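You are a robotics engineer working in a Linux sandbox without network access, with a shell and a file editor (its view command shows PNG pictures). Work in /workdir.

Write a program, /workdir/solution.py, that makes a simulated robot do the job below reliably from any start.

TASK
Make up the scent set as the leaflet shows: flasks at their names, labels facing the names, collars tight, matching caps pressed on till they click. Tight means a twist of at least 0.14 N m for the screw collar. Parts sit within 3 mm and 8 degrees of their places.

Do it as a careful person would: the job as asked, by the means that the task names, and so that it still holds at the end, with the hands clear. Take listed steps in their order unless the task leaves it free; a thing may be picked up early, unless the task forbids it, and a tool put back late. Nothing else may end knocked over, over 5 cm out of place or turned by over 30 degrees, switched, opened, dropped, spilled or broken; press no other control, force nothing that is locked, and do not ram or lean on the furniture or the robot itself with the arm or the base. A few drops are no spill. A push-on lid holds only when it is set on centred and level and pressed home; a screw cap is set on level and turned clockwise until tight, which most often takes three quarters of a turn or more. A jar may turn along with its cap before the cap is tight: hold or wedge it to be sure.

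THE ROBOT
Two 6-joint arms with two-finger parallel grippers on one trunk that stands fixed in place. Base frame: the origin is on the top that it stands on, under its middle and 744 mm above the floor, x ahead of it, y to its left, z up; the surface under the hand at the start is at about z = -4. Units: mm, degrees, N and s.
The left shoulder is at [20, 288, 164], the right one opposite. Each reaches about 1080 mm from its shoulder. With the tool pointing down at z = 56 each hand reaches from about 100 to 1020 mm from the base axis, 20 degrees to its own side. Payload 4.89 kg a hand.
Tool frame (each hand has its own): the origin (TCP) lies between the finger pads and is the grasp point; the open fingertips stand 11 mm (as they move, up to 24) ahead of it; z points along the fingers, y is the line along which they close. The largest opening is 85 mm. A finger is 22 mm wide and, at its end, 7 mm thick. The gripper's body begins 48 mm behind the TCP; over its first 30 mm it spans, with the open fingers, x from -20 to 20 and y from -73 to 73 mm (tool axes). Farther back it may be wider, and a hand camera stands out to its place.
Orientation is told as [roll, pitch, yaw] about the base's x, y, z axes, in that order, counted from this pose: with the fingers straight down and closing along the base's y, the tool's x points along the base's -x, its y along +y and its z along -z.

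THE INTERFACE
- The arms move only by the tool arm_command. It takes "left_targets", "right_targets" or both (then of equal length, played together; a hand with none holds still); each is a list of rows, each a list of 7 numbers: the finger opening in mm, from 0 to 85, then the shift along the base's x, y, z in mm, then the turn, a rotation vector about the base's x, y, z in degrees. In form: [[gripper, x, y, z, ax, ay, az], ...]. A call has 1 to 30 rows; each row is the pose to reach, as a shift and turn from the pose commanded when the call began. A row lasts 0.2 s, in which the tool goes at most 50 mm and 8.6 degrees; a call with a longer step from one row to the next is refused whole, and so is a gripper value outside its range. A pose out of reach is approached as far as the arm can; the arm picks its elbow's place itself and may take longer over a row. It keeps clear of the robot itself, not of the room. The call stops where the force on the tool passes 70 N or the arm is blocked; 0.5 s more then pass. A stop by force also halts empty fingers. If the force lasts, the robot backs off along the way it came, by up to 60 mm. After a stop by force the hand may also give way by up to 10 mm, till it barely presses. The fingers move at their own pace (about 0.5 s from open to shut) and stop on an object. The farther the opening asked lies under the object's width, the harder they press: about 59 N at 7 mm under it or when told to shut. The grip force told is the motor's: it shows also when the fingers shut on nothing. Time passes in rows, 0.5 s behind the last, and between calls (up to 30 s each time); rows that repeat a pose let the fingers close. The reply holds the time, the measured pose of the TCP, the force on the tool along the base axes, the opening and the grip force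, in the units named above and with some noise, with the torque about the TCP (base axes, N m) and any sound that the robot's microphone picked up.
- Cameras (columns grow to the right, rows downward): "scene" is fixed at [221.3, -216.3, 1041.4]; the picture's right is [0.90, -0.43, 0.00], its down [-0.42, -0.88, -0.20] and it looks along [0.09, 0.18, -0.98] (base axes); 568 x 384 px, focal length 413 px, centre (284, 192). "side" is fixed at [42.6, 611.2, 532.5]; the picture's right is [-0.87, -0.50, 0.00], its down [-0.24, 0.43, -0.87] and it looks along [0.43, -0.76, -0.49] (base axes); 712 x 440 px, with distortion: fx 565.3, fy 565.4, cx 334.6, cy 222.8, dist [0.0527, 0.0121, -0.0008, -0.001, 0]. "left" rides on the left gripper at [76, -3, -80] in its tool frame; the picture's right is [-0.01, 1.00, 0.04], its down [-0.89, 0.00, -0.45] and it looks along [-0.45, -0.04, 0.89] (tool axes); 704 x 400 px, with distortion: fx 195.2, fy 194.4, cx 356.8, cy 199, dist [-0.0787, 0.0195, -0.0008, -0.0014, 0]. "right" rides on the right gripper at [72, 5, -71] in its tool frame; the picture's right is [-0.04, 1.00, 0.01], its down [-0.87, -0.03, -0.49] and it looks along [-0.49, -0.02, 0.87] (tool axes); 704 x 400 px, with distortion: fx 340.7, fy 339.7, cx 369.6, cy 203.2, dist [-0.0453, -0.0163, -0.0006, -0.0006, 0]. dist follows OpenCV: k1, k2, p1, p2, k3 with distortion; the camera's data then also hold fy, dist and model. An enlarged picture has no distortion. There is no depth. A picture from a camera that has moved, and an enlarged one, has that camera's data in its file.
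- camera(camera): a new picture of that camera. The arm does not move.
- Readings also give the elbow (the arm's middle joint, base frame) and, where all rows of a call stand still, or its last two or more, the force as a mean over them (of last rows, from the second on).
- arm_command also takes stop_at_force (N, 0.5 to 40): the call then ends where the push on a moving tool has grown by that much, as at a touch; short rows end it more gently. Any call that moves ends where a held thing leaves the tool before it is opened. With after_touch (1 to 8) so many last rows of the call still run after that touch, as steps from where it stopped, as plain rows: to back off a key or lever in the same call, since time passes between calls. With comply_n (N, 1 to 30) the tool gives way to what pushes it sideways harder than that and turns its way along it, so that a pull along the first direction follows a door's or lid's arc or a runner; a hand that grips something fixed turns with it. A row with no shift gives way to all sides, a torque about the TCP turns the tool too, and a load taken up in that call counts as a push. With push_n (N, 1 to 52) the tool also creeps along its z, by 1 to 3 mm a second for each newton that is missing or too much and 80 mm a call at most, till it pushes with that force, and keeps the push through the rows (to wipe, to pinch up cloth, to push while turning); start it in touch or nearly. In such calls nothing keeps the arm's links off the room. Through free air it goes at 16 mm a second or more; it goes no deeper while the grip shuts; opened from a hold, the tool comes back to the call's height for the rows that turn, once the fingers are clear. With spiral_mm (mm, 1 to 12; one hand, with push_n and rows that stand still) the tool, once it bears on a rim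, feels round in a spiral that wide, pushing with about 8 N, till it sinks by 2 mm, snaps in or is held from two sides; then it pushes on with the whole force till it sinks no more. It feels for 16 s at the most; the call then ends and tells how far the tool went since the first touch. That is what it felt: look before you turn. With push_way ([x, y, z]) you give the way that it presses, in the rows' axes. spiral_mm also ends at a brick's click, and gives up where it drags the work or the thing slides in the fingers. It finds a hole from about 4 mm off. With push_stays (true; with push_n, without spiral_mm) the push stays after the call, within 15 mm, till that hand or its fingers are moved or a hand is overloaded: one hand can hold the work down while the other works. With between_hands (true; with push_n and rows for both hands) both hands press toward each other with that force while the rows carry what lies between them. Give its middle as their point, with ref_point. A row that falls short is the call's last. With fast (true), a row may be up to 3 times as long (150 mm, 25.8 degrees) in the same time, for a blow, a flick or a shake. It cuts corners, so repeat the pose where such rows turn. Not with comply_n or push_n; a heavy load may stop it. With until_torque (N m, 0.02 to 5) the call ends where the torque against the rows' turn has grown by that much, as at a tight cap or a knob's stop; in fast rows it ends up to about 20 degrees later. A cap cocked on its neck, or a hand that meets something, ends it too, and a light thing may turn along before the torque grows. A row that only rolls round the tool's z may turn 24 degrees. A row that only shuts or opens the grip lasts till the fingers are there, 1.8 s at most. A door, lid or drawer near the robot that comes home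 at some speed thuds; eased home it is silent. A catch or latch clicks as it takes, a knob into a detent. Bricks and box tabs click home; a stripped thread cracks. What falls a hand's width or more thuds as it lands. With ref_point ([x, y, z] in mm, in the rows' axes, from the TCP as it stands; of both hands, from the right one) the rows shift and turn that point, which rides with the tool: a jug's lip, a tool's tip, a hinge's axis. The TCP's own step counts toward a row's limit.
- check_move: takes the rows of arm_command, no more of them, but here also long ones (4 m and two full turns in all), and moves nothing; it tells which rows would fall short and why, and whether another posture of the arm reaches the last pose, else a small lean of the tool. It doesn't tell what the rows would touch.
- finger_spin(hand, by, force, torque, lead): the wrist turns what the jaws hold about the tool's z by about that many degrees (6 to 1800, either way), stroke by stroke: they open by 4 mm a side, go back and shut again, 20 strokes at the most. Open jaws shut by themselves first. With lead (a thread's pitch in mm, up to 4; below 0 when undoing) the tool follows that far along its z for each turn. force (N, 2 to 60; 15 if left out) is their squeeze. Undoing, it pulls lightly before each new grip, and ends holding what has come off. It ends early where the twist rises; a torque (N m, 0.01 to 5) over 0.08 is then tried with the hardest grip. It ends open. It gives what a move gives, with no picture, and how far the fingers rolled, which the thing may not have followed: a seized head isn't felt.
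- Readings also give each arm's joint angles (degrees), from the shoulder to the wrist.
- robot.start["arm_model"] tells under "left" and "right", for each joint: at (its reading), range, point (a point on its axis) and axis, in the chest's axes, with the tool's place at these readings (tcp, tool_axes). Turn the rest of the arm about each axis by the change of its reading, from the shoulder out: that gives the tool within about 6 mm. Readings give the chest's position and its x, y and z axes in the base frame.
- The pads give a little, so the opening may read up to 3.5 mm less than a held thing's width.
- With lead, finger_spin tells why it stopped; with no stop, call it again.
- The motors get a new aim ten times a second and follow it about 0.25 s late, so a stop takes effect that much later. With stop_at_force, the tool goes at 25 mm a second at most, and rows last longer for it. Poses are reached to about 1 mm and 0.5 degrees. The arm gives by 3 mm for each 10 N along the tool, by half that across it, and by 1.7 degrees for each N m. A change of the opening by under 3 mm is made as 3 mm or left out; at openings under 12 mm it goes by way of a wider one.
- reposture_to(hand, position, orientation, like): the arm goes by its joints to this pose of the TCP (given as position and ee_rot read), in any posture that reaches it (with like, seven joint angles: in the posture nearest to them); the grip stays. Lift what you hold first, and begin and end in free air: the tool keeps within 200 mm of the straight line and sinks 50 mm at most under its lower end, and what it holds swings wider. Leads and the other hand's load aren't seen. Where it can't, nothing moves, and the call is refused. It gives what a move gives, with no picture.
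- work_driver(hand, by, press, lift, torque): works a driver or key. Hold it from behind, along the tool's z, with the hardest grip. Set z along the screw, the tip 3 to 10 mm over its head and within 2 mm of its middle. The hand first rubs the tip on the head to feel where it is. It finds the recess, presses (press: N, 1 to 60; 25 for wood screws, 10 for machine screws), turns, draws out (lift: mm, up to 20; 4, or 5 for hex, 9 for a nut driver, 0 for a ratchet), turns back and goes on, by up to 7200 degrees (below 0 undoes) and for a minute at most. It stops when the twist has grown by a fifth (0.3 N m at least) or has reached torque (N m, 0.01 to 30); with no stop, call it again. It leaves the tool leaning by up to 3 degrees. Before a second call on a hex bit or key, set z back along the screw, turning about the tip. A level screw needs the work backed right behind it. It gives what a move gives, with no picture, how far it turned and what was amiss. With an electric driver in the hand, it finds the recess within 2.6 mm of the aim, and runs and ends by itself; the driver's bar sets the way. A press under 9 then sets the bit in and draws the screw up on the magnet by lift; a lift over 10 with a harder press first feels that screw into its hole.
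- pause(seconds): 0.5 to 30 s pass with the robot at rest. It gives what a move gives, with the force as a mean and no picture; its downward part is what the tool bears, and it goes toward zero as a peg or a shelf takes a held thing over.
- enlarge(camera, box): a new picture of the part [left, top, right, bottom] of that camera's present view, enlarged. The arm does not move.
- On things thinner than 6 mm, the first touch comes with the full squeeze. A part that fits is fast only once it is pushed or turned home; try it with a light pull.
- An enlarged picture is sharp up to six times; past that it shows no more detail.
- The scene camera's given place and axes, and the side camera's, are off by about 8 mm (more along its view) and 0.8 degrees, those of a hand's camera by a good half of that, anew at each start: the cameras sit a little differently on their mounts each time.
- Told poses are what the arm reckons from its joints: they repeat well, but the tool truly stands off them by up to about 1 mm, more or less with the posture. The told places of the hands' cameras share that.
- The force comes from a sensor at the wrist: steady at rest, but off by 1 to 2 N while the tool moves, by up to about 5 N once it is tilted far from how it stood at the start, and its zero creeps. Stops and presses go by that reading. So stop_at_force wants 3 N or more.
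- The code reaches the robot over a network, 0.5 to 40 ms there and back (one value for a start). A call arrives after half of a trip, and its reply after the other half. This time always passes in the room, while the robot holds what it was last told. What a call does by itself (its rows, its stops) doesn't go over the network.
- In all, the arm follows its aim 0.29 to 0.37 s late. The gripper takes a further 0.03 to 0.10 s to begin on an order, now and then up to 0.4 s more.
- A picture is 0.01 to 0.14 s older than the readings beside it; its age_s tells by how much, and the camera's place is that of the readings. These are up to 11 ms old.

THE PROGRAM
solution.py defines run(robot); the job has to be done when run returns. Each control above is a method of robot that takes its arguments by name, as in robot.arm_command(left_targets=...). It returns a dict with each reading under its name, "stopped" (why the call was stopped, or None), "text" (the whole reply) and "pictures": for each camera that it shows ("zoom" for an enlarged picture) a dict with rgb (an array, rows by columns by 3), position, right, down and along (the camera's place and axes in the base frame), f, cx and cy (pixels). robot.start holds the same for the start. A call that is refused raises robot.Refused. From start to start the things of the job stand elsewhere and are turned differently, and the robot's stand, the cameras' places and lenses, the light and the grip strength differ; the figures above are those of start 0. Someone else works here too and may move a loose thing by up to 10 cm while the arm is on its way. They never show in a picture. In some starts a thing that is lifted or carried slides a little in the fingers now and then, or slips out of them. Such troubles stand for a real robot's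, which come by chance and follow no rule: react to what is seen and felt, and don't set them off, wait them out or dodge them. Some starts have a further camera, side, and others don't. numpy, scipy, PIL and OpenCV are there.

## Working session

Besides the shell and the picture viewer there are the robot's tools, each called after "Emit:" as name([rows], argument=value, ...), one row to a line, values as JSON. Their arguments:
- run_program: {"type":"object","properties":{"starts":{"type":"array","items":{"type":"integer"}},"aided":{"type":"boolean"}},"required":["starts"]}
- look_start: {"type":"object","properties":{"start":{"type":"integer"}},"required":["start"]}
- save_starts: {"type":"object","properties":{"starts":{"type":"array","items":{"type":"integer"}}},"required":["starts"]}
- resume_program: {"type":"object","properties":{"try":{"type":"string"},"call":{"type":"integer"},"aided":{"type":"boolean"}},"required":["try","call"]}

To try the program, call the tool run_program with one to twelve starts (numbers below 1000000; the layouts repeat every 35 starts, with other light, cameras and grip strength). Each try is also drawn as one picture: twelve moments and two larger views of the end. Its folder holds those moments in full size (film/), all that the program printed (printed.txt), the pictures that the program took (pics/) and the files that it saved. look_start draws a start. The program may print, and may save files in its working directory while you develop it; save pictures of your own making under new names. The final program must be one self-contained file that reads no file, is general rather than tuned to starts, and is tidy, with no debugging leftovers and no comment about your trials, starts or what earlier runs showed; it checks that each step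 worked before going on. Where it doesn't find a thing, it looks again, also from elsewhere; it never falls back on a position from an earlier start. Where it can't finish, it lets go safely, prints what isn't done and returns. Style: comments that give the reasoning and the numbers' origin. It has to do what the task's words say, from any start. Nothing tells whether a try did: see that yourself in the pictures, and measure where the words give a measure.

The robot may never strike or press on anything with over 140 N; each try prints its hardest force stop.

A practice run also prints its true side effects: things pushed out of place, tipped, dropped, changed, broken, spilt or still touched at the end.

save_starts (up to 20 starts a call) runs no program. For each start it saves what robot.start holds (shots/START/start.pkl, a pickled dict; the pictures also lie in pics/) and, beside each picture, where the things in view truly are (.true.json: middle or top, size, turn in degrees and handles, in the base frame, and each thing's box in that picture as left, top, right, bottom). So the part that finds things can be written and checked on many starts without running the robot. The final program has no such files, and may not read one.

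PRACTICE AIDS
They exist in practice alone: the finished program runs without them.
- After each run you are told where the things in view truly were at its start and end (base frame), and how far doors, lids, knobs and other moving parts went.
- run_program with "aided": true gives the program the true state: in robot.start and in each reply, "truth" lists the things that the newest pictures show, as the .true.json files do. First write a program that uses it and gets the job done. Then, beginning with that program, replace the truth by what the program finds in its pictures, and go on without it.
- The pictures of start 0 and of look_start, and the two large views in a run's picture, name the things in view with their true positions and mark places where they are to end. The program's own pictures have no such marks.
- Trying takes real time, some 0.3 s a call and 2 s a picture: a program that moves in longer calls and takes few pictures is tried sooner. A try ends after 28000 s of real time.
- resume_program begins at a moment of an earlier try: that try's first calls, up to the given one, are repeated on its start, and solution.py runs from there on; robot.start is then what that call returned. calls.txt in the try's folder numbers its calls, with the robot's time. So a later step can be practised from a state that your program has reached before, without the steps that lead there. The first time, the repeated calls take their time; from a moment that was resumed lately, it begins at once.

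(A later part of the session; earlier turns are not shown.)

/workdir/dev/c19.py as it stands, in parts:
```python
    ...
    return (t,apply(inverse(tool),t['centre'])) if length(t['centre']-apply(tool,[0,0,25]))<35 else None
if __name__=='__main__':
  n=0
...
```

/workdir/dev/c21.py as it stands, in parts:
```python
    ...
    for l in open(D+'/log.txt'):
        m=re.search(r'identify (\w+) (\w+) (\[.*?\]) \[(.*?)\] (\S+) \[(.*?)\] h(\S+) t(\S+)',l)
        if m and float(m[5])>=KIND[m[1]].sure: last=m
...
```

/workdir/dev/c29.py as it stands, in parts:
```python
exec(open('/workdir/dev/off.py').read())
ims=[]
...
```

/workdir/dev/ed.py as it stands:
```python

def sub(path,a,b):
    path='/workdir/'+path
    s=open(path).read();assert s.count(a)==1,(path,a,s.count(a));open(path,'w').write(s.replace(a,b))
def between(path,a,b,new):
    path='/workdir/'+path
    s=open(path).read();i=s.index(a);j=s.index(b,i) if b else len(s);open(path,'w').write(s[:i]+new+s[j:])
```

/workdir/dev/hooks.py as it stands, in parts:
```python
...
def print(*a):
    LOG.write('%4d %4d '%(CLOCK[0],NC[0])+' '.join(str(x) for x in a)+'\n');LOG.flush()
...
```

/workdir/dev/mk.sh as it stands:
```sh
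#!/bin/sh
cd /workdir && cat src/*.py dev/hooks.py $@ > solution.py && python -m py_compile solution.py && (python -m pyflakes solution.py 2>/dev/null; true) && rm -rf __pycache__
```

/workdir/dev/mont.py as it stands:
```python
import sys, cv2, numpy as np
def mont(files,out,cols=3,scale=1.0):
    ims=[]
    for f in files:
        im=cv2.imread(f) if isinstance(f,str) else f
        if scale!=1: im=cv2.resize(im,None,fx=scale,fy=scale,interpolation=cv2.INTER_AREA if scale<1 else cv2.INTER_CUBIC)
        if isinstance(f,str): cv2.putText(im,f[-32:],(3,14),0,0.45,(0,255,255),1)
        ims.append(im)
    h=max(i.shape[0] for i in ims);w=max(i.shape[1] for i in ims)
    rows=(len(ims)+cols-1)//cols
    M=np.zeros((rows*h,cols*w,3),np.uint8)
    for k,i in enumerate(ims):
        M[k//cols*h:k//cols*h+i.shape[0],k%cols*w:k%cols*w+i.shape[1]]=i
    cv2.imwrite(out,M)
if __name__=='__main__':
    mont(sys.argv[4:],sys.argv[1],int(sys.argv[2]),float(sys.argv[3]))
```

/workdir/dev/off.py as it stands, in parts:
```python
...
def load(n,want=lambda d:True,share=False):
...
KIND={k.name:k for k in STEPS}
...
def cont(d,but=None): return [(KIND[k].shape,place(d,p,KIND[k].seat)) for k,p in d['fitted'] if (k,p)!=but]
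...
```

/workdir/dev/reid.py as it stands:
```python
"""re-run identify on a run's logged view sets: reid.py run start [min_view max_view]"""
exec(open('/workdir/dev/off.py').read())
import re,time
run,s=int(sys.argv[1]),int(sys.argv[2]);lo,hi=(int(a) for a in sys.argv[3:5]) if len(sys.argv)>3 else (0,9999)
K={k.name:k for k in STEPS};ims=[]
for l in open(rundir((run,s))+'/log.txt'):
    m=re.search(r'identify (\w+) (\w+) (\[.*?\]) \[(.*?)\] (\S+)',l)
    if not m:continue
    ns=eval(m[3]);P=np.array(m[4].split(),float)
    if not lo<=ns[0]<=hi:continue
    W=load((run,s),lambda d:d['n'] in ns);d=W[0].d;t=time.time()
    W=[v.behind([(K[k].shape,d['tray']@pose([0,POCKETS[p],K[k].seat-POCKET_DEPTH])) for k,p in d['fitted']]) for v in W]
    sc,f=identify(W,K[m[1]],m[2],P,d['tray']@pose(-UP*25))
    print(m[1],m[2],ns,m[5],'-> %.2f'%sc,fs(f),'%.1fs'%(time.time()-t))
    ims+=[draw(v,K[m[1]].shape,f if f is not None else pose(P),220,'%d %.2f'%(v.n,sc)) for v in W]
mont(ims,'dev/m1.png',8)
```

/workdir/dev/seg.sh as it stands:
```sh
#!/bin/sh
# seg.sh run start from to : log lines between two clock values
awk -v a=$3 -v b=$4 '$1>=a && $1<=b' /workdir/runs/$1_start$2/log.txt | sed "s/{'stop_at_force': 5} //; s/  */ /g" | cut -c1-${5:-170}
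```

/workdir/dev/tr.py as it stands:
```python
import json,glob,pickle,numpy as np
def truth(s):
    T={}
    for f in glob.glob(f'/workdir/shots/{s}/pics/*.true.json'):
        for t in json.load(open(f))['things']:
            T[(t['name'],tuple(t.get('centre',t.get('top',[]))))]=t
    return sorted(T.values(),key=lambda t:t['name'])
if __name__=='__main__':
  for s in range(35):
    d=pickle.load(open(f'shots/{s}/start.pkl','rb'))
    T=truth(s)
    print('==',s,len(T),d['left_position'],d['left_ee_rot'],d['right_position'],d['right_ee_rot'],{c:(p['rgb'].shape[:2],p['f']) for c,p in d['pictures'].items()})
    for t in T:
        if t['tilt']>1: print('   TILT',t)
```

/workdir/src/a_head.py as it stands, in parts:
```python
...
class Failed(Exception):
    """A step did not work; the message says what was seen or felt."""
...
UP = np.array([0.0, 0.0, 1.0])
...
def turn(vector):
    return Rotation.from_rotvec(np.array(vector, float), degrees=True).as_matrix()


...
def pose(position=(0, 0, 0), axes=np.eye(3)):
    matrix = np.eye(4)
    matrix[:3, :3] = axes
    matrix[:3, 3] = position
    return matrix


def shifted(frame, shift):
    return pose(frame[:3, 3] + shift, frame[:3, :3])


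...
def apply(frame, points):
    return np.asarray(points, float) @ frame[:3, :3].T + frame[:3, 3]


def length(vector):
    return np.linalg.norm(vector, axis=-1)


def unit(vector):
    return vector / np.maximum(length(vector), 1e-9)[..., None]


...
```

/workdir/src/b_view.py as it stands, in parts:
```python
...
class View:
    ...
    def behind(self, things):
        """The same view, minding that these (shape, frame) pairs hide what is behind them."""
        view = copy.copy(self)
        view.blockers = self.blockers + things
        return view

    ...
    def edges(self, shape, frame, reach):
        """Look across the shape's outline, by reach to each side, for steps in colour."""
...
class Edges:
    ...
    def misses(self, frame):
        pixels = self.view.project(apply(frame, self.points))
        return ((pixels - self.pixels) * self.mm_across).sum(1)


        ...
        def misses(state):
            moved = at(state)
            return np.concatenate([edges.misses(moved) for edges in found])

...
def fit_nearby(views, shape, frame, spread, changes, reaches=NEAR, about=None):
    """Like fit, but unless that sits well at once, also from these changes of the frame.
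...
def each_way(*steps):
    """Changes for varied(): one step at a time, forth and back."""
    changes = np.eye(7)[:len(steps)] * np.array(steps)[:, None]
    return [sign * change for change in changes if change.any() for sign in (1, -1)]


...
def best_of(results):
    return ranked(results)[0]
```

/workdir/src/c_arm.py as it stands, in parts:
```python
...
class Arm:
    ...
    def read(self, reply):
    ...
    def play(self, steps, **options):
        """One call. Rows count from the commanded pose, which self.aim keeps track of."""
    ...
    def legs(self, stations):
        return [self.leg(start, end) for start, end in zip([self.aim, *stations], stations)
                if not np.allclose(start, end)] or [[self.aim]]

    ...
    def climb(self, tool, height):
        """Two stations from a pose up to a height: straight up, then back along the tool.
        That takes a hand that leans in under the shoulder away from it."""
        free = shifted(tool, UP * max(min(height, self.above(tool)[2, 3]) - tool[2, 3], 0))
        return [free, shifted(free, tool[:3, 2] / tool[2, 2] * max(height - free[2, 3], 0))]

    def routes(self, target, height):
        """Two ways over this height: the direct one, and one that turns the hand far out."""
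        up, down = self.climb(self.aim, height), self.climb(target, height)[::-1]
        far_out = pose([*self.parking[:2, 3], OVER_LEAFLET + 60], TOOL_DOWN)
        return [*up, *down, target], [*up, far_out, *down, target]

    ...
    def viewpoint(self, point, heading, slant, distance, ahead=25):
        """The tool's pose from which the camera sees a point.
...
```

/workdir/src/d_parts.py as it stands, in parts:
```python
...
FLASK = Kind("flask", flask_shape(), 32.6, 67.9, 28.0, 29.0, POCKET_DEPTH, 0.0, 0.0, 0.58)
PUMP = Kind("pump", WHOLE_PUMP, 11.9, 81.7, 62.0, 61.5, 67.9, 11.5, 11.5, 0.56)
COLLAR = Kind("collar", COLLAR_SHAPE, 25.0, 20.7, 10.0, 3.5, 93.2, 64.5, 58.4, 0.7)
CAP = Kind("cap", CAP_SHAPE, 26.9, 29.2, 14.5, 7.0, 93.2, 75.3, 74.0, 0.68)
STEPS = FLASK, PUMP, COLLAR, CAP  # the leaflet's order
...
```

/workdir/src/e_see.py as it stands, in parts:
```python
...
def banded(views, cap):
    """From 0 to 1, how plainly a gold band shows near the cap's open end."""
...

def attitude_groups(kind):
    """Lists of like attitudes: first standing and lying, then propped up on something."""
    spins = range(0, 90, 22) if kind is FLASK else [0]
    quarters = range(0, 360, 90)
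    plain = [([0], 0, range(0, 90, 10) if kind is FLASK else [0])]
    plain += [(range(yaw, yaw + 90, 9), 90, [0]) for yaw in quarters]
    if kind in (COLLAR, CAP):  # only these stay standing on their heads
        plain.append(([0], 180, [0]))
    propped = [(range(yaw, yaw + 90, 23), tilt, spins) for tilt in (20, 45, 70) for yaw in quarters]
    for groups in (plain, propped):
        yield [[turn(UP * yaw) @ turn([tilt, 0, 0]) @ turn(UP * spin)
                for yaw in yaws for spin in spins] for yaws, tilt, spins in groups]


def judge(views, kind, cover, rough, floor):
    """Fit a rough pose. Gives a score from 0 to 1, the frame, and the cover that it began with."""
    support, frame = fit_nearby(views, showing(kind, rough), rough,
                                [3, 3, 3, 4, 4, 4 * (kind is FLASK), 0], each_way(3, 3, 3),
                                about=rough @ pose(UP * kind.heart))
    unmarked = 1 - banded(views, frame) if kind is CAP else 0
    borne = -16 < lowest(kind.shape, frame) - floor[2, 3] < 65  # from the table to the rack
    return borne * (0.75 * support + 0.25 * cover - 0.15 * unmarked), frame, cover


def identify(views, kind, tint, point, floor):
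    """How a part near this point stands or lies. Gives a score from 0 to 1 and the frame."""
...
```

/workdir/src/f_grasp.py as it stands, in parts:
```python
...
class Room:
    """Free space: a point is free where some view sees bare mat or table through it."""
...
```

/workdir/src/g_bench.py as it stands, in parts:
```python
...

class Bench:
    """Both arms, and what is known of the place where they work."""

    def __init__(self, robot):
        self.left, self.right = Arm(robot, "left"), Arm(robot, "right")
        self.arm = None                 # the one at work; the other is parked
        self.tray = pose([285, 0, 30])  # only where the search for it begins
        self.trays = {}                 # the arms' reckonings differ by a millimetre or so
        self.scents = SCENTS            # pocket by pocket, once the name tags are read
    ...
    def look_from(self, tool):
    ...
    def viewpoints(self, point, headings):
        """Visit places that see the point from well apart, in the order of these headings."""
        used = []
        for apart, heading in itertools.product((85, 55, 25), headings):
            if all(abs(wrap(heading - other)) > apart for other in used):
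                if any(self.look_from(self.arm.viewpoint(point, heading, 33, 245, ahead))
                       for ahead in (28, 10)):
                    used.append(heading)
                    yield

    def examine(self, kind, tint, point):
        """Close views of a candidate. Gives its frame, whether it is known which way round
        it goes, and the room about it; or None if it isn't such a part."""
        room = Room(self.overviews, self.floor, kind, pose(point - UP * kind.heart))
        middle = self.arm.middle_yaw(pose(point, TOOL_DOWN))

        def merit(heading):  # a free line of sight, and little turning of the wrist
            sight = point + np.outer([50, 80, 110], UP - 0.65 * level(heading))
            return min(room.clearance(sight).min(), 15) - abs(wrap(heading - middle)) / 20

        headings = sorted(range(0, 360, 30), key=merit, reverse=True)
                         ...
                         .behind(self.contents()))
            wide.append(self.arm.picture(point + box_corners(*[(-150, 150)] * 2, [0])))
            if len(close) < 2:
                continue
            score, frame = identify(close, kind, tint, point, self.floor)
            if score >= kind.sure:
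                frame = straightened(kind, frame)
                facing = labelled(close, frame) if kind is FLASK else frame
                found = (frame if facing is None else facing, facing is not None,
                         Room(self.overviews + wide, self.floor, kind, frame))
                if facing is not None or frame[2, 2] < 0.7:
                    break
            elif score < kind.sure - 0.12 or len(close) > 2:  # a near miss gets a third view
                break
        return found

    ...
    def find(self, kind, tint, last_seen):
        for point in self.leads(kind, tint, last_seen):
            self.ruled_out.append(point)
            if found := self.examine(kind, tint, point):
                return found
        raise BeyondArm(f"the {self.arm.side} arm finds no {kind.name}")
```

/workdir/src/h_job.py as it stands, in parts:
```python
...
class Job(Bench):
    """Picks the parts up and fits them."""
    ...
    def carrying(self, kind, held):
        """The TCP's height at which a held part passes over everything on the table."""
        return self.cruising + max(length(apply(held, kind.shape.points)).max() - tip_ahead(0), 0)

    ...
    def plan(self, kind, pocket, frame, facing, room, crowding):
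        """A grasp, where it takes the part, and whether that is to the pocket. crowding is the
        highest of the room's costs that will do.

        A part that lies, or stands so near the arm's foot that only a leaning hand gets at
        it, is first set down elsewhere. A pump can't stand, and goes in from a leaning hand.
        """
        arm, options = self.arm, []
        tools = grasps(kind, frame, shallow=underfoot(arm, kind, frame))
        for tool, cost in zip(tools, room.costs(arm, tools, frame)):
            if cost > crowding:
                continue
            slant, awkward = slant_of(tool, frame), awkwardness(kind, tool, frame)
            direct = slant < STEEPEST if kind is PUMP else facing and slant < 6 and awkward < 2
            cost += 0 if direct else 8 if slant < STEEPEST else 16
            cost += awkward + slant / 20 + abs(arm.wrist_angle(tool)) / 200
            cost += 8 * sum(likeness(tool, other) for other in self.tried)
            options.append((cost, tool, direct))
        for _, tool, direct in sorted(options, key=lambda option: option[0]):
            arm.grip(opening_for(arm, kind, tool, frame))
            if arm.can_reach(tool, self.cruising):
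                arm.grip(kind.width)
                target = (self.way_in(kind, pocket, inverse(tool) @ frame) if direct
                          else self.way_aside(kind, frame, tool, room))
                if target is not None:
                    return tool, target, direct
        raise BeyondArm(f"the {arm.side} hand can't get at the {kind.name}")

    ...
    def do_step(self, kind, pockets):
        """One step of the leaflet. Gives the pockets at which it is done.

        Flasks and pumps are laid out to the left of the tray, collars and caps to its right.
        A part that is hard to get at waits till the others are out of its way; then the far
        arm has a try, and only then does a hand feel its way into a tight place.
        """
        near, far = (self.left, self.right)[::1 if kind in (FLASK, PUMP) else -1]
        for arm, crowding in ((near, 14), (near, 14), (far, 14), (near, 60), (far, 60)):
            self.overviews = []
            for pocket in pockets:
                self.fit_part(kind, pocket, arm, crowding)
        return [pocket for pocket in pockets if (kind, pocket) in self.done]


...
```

View /workdir/dev/m1.png

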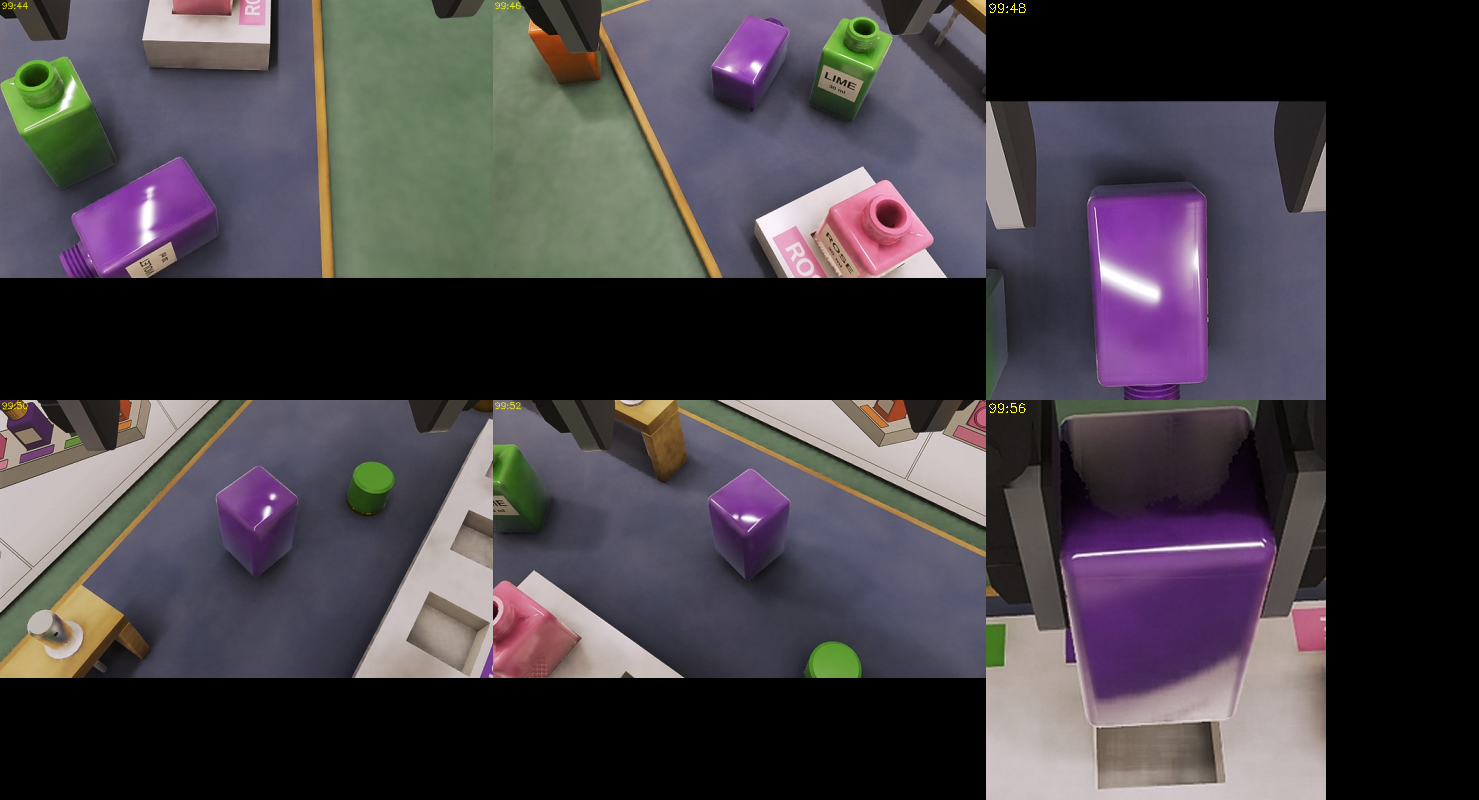

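```bash
cd /workdir && cat > dev/c30.py <<'E'
exec(open('/workdir/dev/off.py').read())
import re,time
from multiprocessing import Pool
K=KIND
def cases(kind,runs):
    for f in sorted(sum([glob.glob('/workdir/runs/%03d_*/log.txt'%r) for r in runs],[])):
        run,s=map(int,re.search(r'(\d+)_start(\d+)',f).groups());seen=[]
        for l in open(f):
            m=re.search(r'identify (\w+) (\w+) (\[.*?\]) \[(.*?)\] (\S+) \[(.*?)\] h(\S+) t(\S+)',l)
            if m and m[1]==kind and float(m[5])>=K[kind].sure:
                seen.append(m[2])
                if seen.count(m[2])<5 or float(m[8])>10: yield run,s,kind,m[2],eval(m[3]),np.array(m[4].split(),float),float(m[5]),np.array(m[6].split(),float),float(m[7]),float(m[8])
def views(c):
    W=load(c[:2],lambda d:d['n'] in c[4]);d=W[0].d
    return [v.behind(cont(d)) for v in W],d['tray']@pose(-UP*25)
def one(c):
    W,floor=views(c);k=K[c[2]]
    if c[9]<5: f=pose(c[7],turn(UP*c[8])*length(floor[:3,0]))
    else: f=identify(W,k,c[3],c[5],floor)[1]
    out=[]
    for g in (f,f@pose(UP*2*k.heart,turn([180,0,0]))):
        sup,g=fit_nearby(W,k.shape,g,[3,3,3,4,4,4*(k is FLASK),0],each_way(3,3,3),about=g@pose(UP*k.heart))
        E=[e for v in W if (e:=v.edges(k.shape,g,.6))]
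        ok=np.concatenate([e.strength*(abs(e.misses(g))<.48) for e in E]);z=np.concatenate([e.points[:,2] for e in E])
        out+=[sup,len(ok),(z>57).sum(),ok[z>57].mean() if (z>57).any() else 0,(sup-.5)*len(ok)]
    return (c[0],c[1],c[3],c[4][0],c[6],c[9],*out)
if __name__=='__main__':
    C=list(cases('flask',(21,25,28)));print(len(C))
    with Pool(2) as p:R=p.map(one,C)
    pickle.dump(R,open('/workdir/dev/flip.pkl','wb'))
    R.sort(key=lambda r:r[10]-r[15])
    for r in R[:22]+[r for r in R[22:] if r[5]>5]:print('%d %d %s v%d sc%.2f t%.0f | %.2f n%d neck %d %.2f m%.0f | %.2f n%d neck %d %.2f m%.0f'%r)
    U=np.array([r[6:] for r in R if r[5]<5]);print(np.percentile(U,[0,5,50,95],axis=0))
E
time python dev/c30.py
```

```text
240
28 99 violet v44 sc0.63 t88 | 0.60 n362 neck 107 0.19 m35 | 0.80 n349 neck 38 0.79 m105
28 99 violet v50 sc0.74 t0 | 0.71 n470 neck 152 0.15 m97 | 0.88 n406 neck 0 0.00 m156
25 18 amber v55 sc0.72 t0 | 0.75 n459 neck 151 0.76 m114 | 0.78 n404 neck 0 0.00 m114
21 2 amber v51 sc0.63 t89 | 0.66 n395 neck 42 0.52 m61 | 0.64 n428 neck 94 0.23 m60
28 103 lime v47 sc0.80 t0 | 0.88 n467 neck 151 0.88 m177 | 0.93 n404 neck 0 0.00 m174
28 75 amber v57 sc0.82 t0 | 0.88 n466 neck 152 0.79 m178 | 0.93 n405 neck 0 0.00 m173
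28 101 rose v27 sc0.77 t90 | 0.77 n375 neck 107 0.50 m103 | 0.75 n385 neck 39 0.03 m98
25 31 lime v68 sc0.76 t0 | 0.83 n468 neck 152 0.85 m154 | 0.86 n405 neck 0 0.00 m146
25 21 amber v49 sc0.81 t0 | 0.88 n468 neck 152 0.79 m179 | 0.91 n406 neck 0 0.00 m168
28 91 amber v49 sc0.80 t0 | 0.86 n473 neck 152 0.78 m168 | 0.89 n406 neck 0 0.00 m158
25 20 rose v21 sc0.81 t0 | 0.83 n686 neck 226 0.89 m225 | 0.89 n549 neck 0 0.00 m214
25 18 rose v27 sc0.79 t0 | 0.78 n459 neck 151 0.70 m131 | 0.83 n368 neck 0 0.00 m120
28 99 rose v21 sc0.85 t0 | 0.88 n456 neck 148 0.86 m171 | 0.93 n368 neck 0 0.00 m158
28 94 violet v31 sc0.82 t0 | 0.86 n457 neck 148 0.90 m162 | 0.86 n404 neck 0 0.00 m147
21 11 amber v57 sc0.78 t1 | 0.84 n468 neck 152 0.80 m160 | 0.85 n404 neck 0 0.00 m143
21 22 amber v64 sc0.79 t1 | 0.80 n462 neck 152 0.83 m139 | 0.83 n367 neck 0 0.00 m122
28 101 lime v135 sc0.77 t1 | 0.81 n470 neck 152 0.83 m146 | 0.81 n405 neck 0 0.00 m126
25 16 amber v53 sc0.80 t0 | 0.84 n472 neck 152 0.81 m163 | 0.85 n406 neck 0 0.00 m143
21 28 amber v73 sc0.66 t90 | 0.71 n445 neck 153 0.74 m94 | 0.67 n446 neck 40 0.09 m74
28 95 violet v29 sc0.75 t0 | 0.78 n466 neck 150 0.85 m130 | 0.77 n404 neck 0 0.00 m109
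21 31 amber v63 sc0.79 t0 | 0.84 n466 neck 152 0.82 m157 | 0.83 n406 neck 0 0.00 m136
25 18 lime v45 sc0.70 t0 | 0.71 n456 neck 148 0.77 m95 | 0.69 n383 neck 0 0.00 m72
21 28 amber v55 sc0.70 t89 | 0.72 n445 neck 152 0.75 m98 | 0.66 n446 neck 40 0.12 m71
21 2 amber v57 sc0.81 t88 | 0.82 n359 neck 52 0.81 m115 | 0.70 n387 neck 117 0.23 m79
21 28 amber v67 sc0.71 t90 | 0.75 n410 neck 102 0.59 m104 | 0.69 n360 neck 44 0.02 m68
21 28 amber v49 sc0.72 t90 | 0.77 n368 neck 44 0.45 m99 | 0.65 n409 neck 101 0.08 m62
28 101 rose v21 sc0.73 t90 | 0.76 n361 neck 58 0.57 m94 | 0.63 n412 neck 103 0.12 m55
25 31 rose v27 sc0.83 t90 | 0.83 n411 neck 103 0.60 m138 | 0.78 n347 neck 44 0.02 m98
21 31 rose v27 sc0.79 t89 | 0.79 n449 neck 98 0.59 m128 | 0.63 n445 neck 96 0.09 m57
25 31 rose v21 sc0.76 t90 | 0.82 n386 neck 41 0.73 m124 | 0.64 n374 neck 106 0.17 m51
21 31 rose v21 sc0.76 t90 | 0.83 n386 neck 41 0.66 m127 | 0.64 n375 neck 107 0.14 m52
[[  0.67 452.   148.     0.15  80.69   0.53 366.     0.     0.    15.7 ]
 [  0.72 456.   148.     0.78 120.8    0.65 366.     0.     0.    65.95]
 [  0.85 462.   152.     0.87 169.55   0.81 404.     0.     0.   125.87]
 [  0.91 692.   228.     0.91 259.09   0.9  589.4    0.     0.   199.4 ]]
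real	1m27.351s
user	2m37.194s
sys	0m1.257s
```

```bash
cd /workdir && dev/seg.sh 028 101 320 800 230 | grep -v "0\.[12][0-9] \[" | head -52; echo; dev/seg.sh 028 94 225 262 150; echo; dev/seg.sh 028 91 1170 1240 150
```

```text
 329 563 plan [172.8 376.5 45.4] y-8 l44 cost 11.7 span 43 -> [381.0 193.7 56.0] y-68 l44 False
 342 568 > [189.5, 374.2, 74.5] F [0.3, -0.4, 1.7] w 85.3 {'stopped': 'touch'}
 342 568 violet flask: the hand met something on its way down to the flask
 420 831 identify flask violet [100, 102] [166.3 354.9 38.3] 0.66 [157.5 378.4 -6.0] h19.1 t0.5
 431 838 identify flask violet [100, 102, 104] [166.3 354.9 38.3] 0.66 [157.6 378.6 -6.3] h18.7 t0.4
 447 890 plan [173.0 376.2 45.9] y-8 l44 cost 11.9 span 43 -> [381.0 193.7 56.0] y-68 l44 False
 459 895 > [189.7, 373.8, 74.7] F [0.1, 0.1, 3.3] w 85.3 {'stopped': 'touch'}
 459 895 violet flask: the hand met something on its way down to the flask
 531 1157 identify flask violet [129, 131] [166.2 354.7 38.3] 0.70 [157.3 376.8 -6.7] h18.8 t1.5
 542 1164 identify flask violet [129, 131, 133] [166.2 354.7 38.3] 0.67 [157.3 378.7 -6.8] h19.0 t0.4
 542 1214 violet flask: the left hand can't get at the flask
 576 1231 identify flask lime [135, 137] [335.4 313.1 38.3] 0.77 [335.5 310.3 3.9] h40.0 t0.7
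 583 1235 plan [335.2 310.2 54.9] y-50 l0 cost 0.0 span 32 -> [296.3 80.2 110.9] y-86 l0 True
 596 1242 pick v140 0.88 d[1.1 0.4 0.0]
 596 1242 pick w 32.8 held [ 1.1 0.3 50.8]
 599 1245 see_in_hand v141 0.91 d[-0.8 0.1 -0.4] r[-0.2 -1.2 -0.0]
 604 1247 > [296.1, 79.0, 64.9] F [0.1, 0.0, 1.8] w 32.8 {'stopped': 'touch'}
 604 1247 feel flask try 0 gap 1.5 
 611 1254 see_fitted v142 0.84 d[0.6 0.2 0.0] r[ 0.0 0.0 -0.5]
 611 1254 inspect [0.6 0.2 0.0]
 611 1254 finish ===== flask 2 True real 1321
 619 1266 identify flask amber [143, 145] [218.9 413.2 38.3] 0.80 [215.6 408.4 3.8] h25.4 t0.3
 624 1275 plan [220.8 410.7 57.2] y25 l30 cost 5.4 span 32 -> [341.4 325.7 57.2] y25 l30 False
 632 1279 flask v147 1.00 d[-1.6 -0.4 0.0] r[-0.0 -0.0 -0.8]
 639 1282 pick v148 0.96 d[1.5 0.7 0.9]
 639 1282 pick w 32.8 held [-20.2 0.2 50.2]
 647 1286 > [341.4, 326.0, 57.5] F [0.2, -1.1, 3.6] w 32.8 {'stopped': 'touch'}
 657 1299 identify flask amber [149, 151] [334.6 323.0 31.5] 0.81 [336.4 323.0 3.8] h24.8 t0.4
 666 1304 identify flask amber [149, 151, 153] [334.6 323.0 31.5] 0.80 [336.4 323.0 3.8] h25.2 t0.3
 672 1308 plan [336.3 323.1 54.8] y25 l0 cost 0.6 span 32 -> [301.2 14.8 110.9] y-85 l0 True
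 683 1315 pick v156 0.96 d[ 1.3 0.0 -0.0]
 683 1315 pick w 32.8 held [ 1.1 0.4 50.3]
 688 1318 see_in_hand v157 0.90 d[-0.8 -0.1 1.8] r[ 0.2 -1.3 -0.0]
 693 1320 > [301.1, 13.7, 66.4] F [-0.2, 0.2, 1.2] w 32.8 {'stopped': 'touch'}
 693 1320 feel flask try 0 gap 1.3 
 700 1327 see_fitted v158 0.94 d[0.7 0.4 0.0] r[ 0.0 0.0 -0.9]
 700 1327 inspect [0.7 0.3 0.0]
 700 1327 finish ===== flask 3 True real 1485
 702 1331 match_tray 159 [293.7 112.9 28.5] h4.4 t0.0 0.77
 733 1501 identify flask violet [170, 172] [263.2 137.2 38.3] 0.00 None
 737 1505 match_tray 174 [293.4 112.6 28.5] h4.4 t0.0 0.79
 774 1594 identify flask violet [185, 187] [167.2 359.2 38.3] 0.69 [156.7 378.9 -7.3] h19.9 t0.5
 785 1635 plan [171.0 372.3 44.9] y155 l44 cost 12.1 span 45 -> [408.8 155.3 56.0] y95 l44 False
 789 1639 flask v189 0.85 d[ 0.2 -0.3 0.0] r[-0.0 0.0 -0.4]
 797 1642 pick v190 0.80 d[-1.8 0.5 1.7]
 797 1642 pick w 46.4 held [24.0 0.2 50.2]

 229 220 plan [258.9 196.8 57.9] y-28 l0 cost 0.0 span 32 -> [ 297.4 -190.0 115.5] y-4 l0 True
 234 224 flask v53 0.80 d[-0.0 -1.1 0.0] r[ 0.0 0.0 -0.6]
 240 227 pick v54 0.70 d[-0.5 -0.1 0.0]
 240 227 pick w 31.9 held [-0.3 0.0 51.1]
 245 230 see_in_hand v55 0.82 d[-1.0 0.2 -2.7] r[ 0.7 -2.0 -0.0]
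 245 230 tray v55 0.99 d[0.0 1.6 0.0]
 248 232 > [298.7, -189.8, 80.9] F [1.7, 0.2, 0.7] w 31.9 {'stopped': 'touch'}
 248 232 feel flask try 0 gap 14.0 MISS
 249 234 see_in_hand v56 0.79 d[ 1.8 -0.1 1.6] r[-0.3 2.6 0.0]
 252 236 > [296.9, -189.1, 81.0] F [1.8, 0.3, 0.2] w 31.9 {'stopped': 'touch'}
 252 236 feel flask try 1 gap 12.5 MISS
 253 238 see_in_hand v57 0.74 d[ 0.2 0.1 -0.3] r[-0.2 -0.1 0.0]
 259 240 > [298.3, -189.8, 67.8] F [0.6, 0.1, 1.2] w 31.9 {'stopped': 'touch'}
 259 240 feel flask try 2 gap -0.5 

1170 787 see_fitted v173 0.92 d[ 0.0 0.0 -0.2]
1170 787 inspect [0.7 0.2 0.4]
1170 787 finish ===== cap 2 True real 2617
1177 797 identify cap amber [174, 176] [ 456.0 -384.4 16.8] 0.91 [ 454.9 -384.0 10.2] h7.0 t0.3
1184 801 plan [ 454.8 -384.0 39.9] y-11 l0 cost 0.0 span 26 -> [ 326.5 -244.4 168.6] y4 l0 True
1194 807 amber cap: the fingers, 0 mm apart, don't hold the cap
1207 818 match_tray 179 [ 315.6 -149.8 34.0] h6.9 t0.0 0.70
1223 852 identify cap amber [186, 188] [ 454.8 -384.0 24.1] 0.00 None
1231 862 identify cap amber [190, 192] [ 456.9 -316.3 16.8] 0.94 [ 455.3 -315.6 10.0] h6.9 t0.3
1238 866 plan [ 455.3 -315.6 39.8] y-11 l0 cost 0.0 span 26 -> [ 327.1 -244.3 168.6] y4 l0 True
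```

```bash
cd /workdir && python - <<'E'
exec(open('/workdir/dev/ed.py').read())
sub('src/e_see.py','''def attitude_groups(kind):''','''def necked(views, flask):
    """Whether the flask's neck is at this end. End for end its body fits just as well, but then
    under a quarter of the neck's outline has edges, against a half or more."""
    hits = [(edges.strength * (np.abs(edges.misses(flask)) < 0.5))[edges.points[:, 2] > 57]
            for view in views if (edges := view.edges(FLASK.shape, flask, 0.6))]
    return np.concatenate([[0], *hits]).mean() > 0.35


def attitude_groups(kind):''')
sub('src/e_see.py','''    if kind in (COLLAR, CAP):  # only these stay standing on their heads
        plain.append(([0], 180, [0]))
''','''    if kind is not PUMP:  # the others can stand on their heads
        plain.append(([0], 180, spins))
''')
sub('src/e_see.py','''    unmarked = 1 - banded(views, frame) if kind is CAP else 0
''','''    score = 0.75 * support + 0.25 * cover
    if kind is CAP:
        score -= 0.15 * (1 - banded(views, frame))
    if kind is FLASK and not necked(views, frame):
        score -= 0.15
''')
sub('src/e_see.py','return borne * (0.75 * support + 0.25 * cover - 0.15 * unmarked), frame, cover','return borne * score, frame, cover')
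sub('src/g_bench.py','''                if any(self.look_from(self.arm.viewpoint(point, heading, 33, 245, ahead))
                       for ahead in (28, 10)):''','''                if any(self.look_from(self.arm.viewpoint(point, heading, slant, 245, ahead))
                       for slant, ahead in ((33, 28), (33, 10), (46, 10))):''')
sub('src/g_bench.py','''            if found := self.examine(kind, tint, point):
                return found
''','''            found = self.examine(kind, tint, point)
            if found and length((apply(found.frame, UP * kind.heart) - point)[:2]) > 30:
                # It is at the edge of these views, and may be cut off.
                found = self.examine(kind, tint, apply(found.frame, UP * kind.heart)) or found
            if found:
                return found
''')
sub('src/g_bench.py','''        """Close views of a candidate. Gives its frame, whether it is known which way round
        it goes, and the room about it; or None if it isn't such a part."""''','''        """Close views of a candidate. Gives None if it isn't such a part."""''')
sub('src/g_bench.py','''                found = (frame if facing is None else facing, facing is not None,
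                         Room(self.overviews + wide, self.floor, kind, frame))''','''                found = Found(frame if facing is None else facing, facing is not None,
                              Room(self.overviews + wide, self.floor, kind, frame))''')
sub('src/g_bench.py','''class Bench:''','''# A part's frame, whether it is known which way round the part goes, and the room about it.
Found = namedtuple("Found", "frame facing room")


class Bench:''')
sub('src/h_job.py','''        for tool, cost in zip(tools, room.costs(arm, tools, frame)):
''','''        nearing = [arm.climb(tool, tool[2, 3] + 30)[1] for tool in tools]
        costs = np.maximum(room.costs(arm, tools, frame), room.costs(arm, nearing, frame))
        for tool, cost in zip(tools, costs):
''')
sub('src/h_job.py','((near, 14), (near, 14), (far, 14)','((near, 9), (near, 14), (far, 14)')
E
for a in "28 99 44 53" "25 18 55 56" "21 2 51 58" "28 101 21 28" "28 103 47 48"; do python dev/reid.py $a; done; grep -ho "cost [0-9.]*" runs/02[158]_*/log.txt | awk '{print int($2)}' | sort -n | uniq -c | xargs
```

```text
flask violet [44, 46] 0.63 -> 0.46 [349.4 105.8  18.9] h-60.6 t87.5 5.6s
flask violet [50, 52] 0.74 -> 0.72 [ 406.3 -119.5   70.5] h-21.6 t179.7 5.9s
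flask amber [55, 57] 0.72 -> 0.72 [153.  169.8  -8.3] h-1.9 t0.4 8.5s
flask amber [51, 53] 0.63 -> 0.63 [246.2 416.5  11.1] h176.8 t89.3 8.2s
flask amber [57, 59] 0.81 -> 0.81 [325.  278.   21.2] h176.9 t88.1 3.8s
flask rose [21, 23] 0.73 -> 0.73 [268.1 472.    9.1] h-170.3 t89.9 3.1s
flask rose [27, 29] 0.77 -> 0.77 [370.2 104.4  20.2] h167.8 t90.0 3.3s
flask lime [47, 49] 0.80 -> 0.80 [358.6 311.8   7.3] h36.5 t0.3 2.8s
435 0 27 1 41 2 54 3 28 4 25 5 14 6 15 7 2 8 1 9 3 11 1 12 1 13
```

```bash
cd /workdir && python - <<'E'
exec(open('/workdir/dev/ed.py').read())
between('src/e_see.py','        if 0.5 < score < 0.8:','        if best_of(trials)[0] > 0.72:','''        if 0.4 < score < 0.8:
            # Where a view is misled, the part lies along another's line of sight, or end for end.
            others = [shifted(frame, unit(view.eye - frame[:3, 3]) * step)
                      for view in views for step in (-8, 8)]
            others.append(frame @ pose(UP * 2 * kind.heart, turn([180, 0, 0])))
            trials += [judge(views, kind, cover, other, floor) for other in others]
''')
E
python dev/reid.py 28 99 44 53
cat > dev/drop.py <<'E'

# practice only: let parts fall on the way, to exercise the recovery
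_ins=Job.insert;DROP={};RNG=[None]
def _insert(self,kind,pocket,over):
    if RNG[0] is None:
        RNG[0]=np.random.default_rng(int(abs(self.tray[1,3])*1000))
        for k,n in zip(STEPS,(2,1,1,2)):
            for p in RNG[0].permutation(4)[:n]: DROP[k,int(p)]=1
    if DROP.pop((kind,pocket),0):
        a=self.arm;legs=a.legs(a.routes(over,self.carrying(kind,self.held))[0]);steps=[s for l in legs for s in l]
        k=int(RNG[0].integers(1,min(len(steps),27)));steps=steps[:k+2]
        rows=a.rows(steps)
        for r in rows[k:]: r[0]=a.width+10
        a.read(a.robot.arm_command(**{a.side+'_targets':rows}));a.aim=a.tool;a.opening=0;a.play([a.aim]*5)
        raise Failed('DEV DROP at %s'%a.position)
    return _ins(self,kind,pocket,over)
Job.insert=_insert
E
dev/mk.sh dev/drop.py; awk 'length>100' src/*.py
```

```text
flask violet [44, 46] 0.63 -> 0.75 [301.1  78.8  20.4] h-61.2 t90.3 3.5s
flask violet [50, 52] 0.74 -> 0.72 [ 406.3 -119.5   70.5] h-21.6 t179.7 6.5s
```

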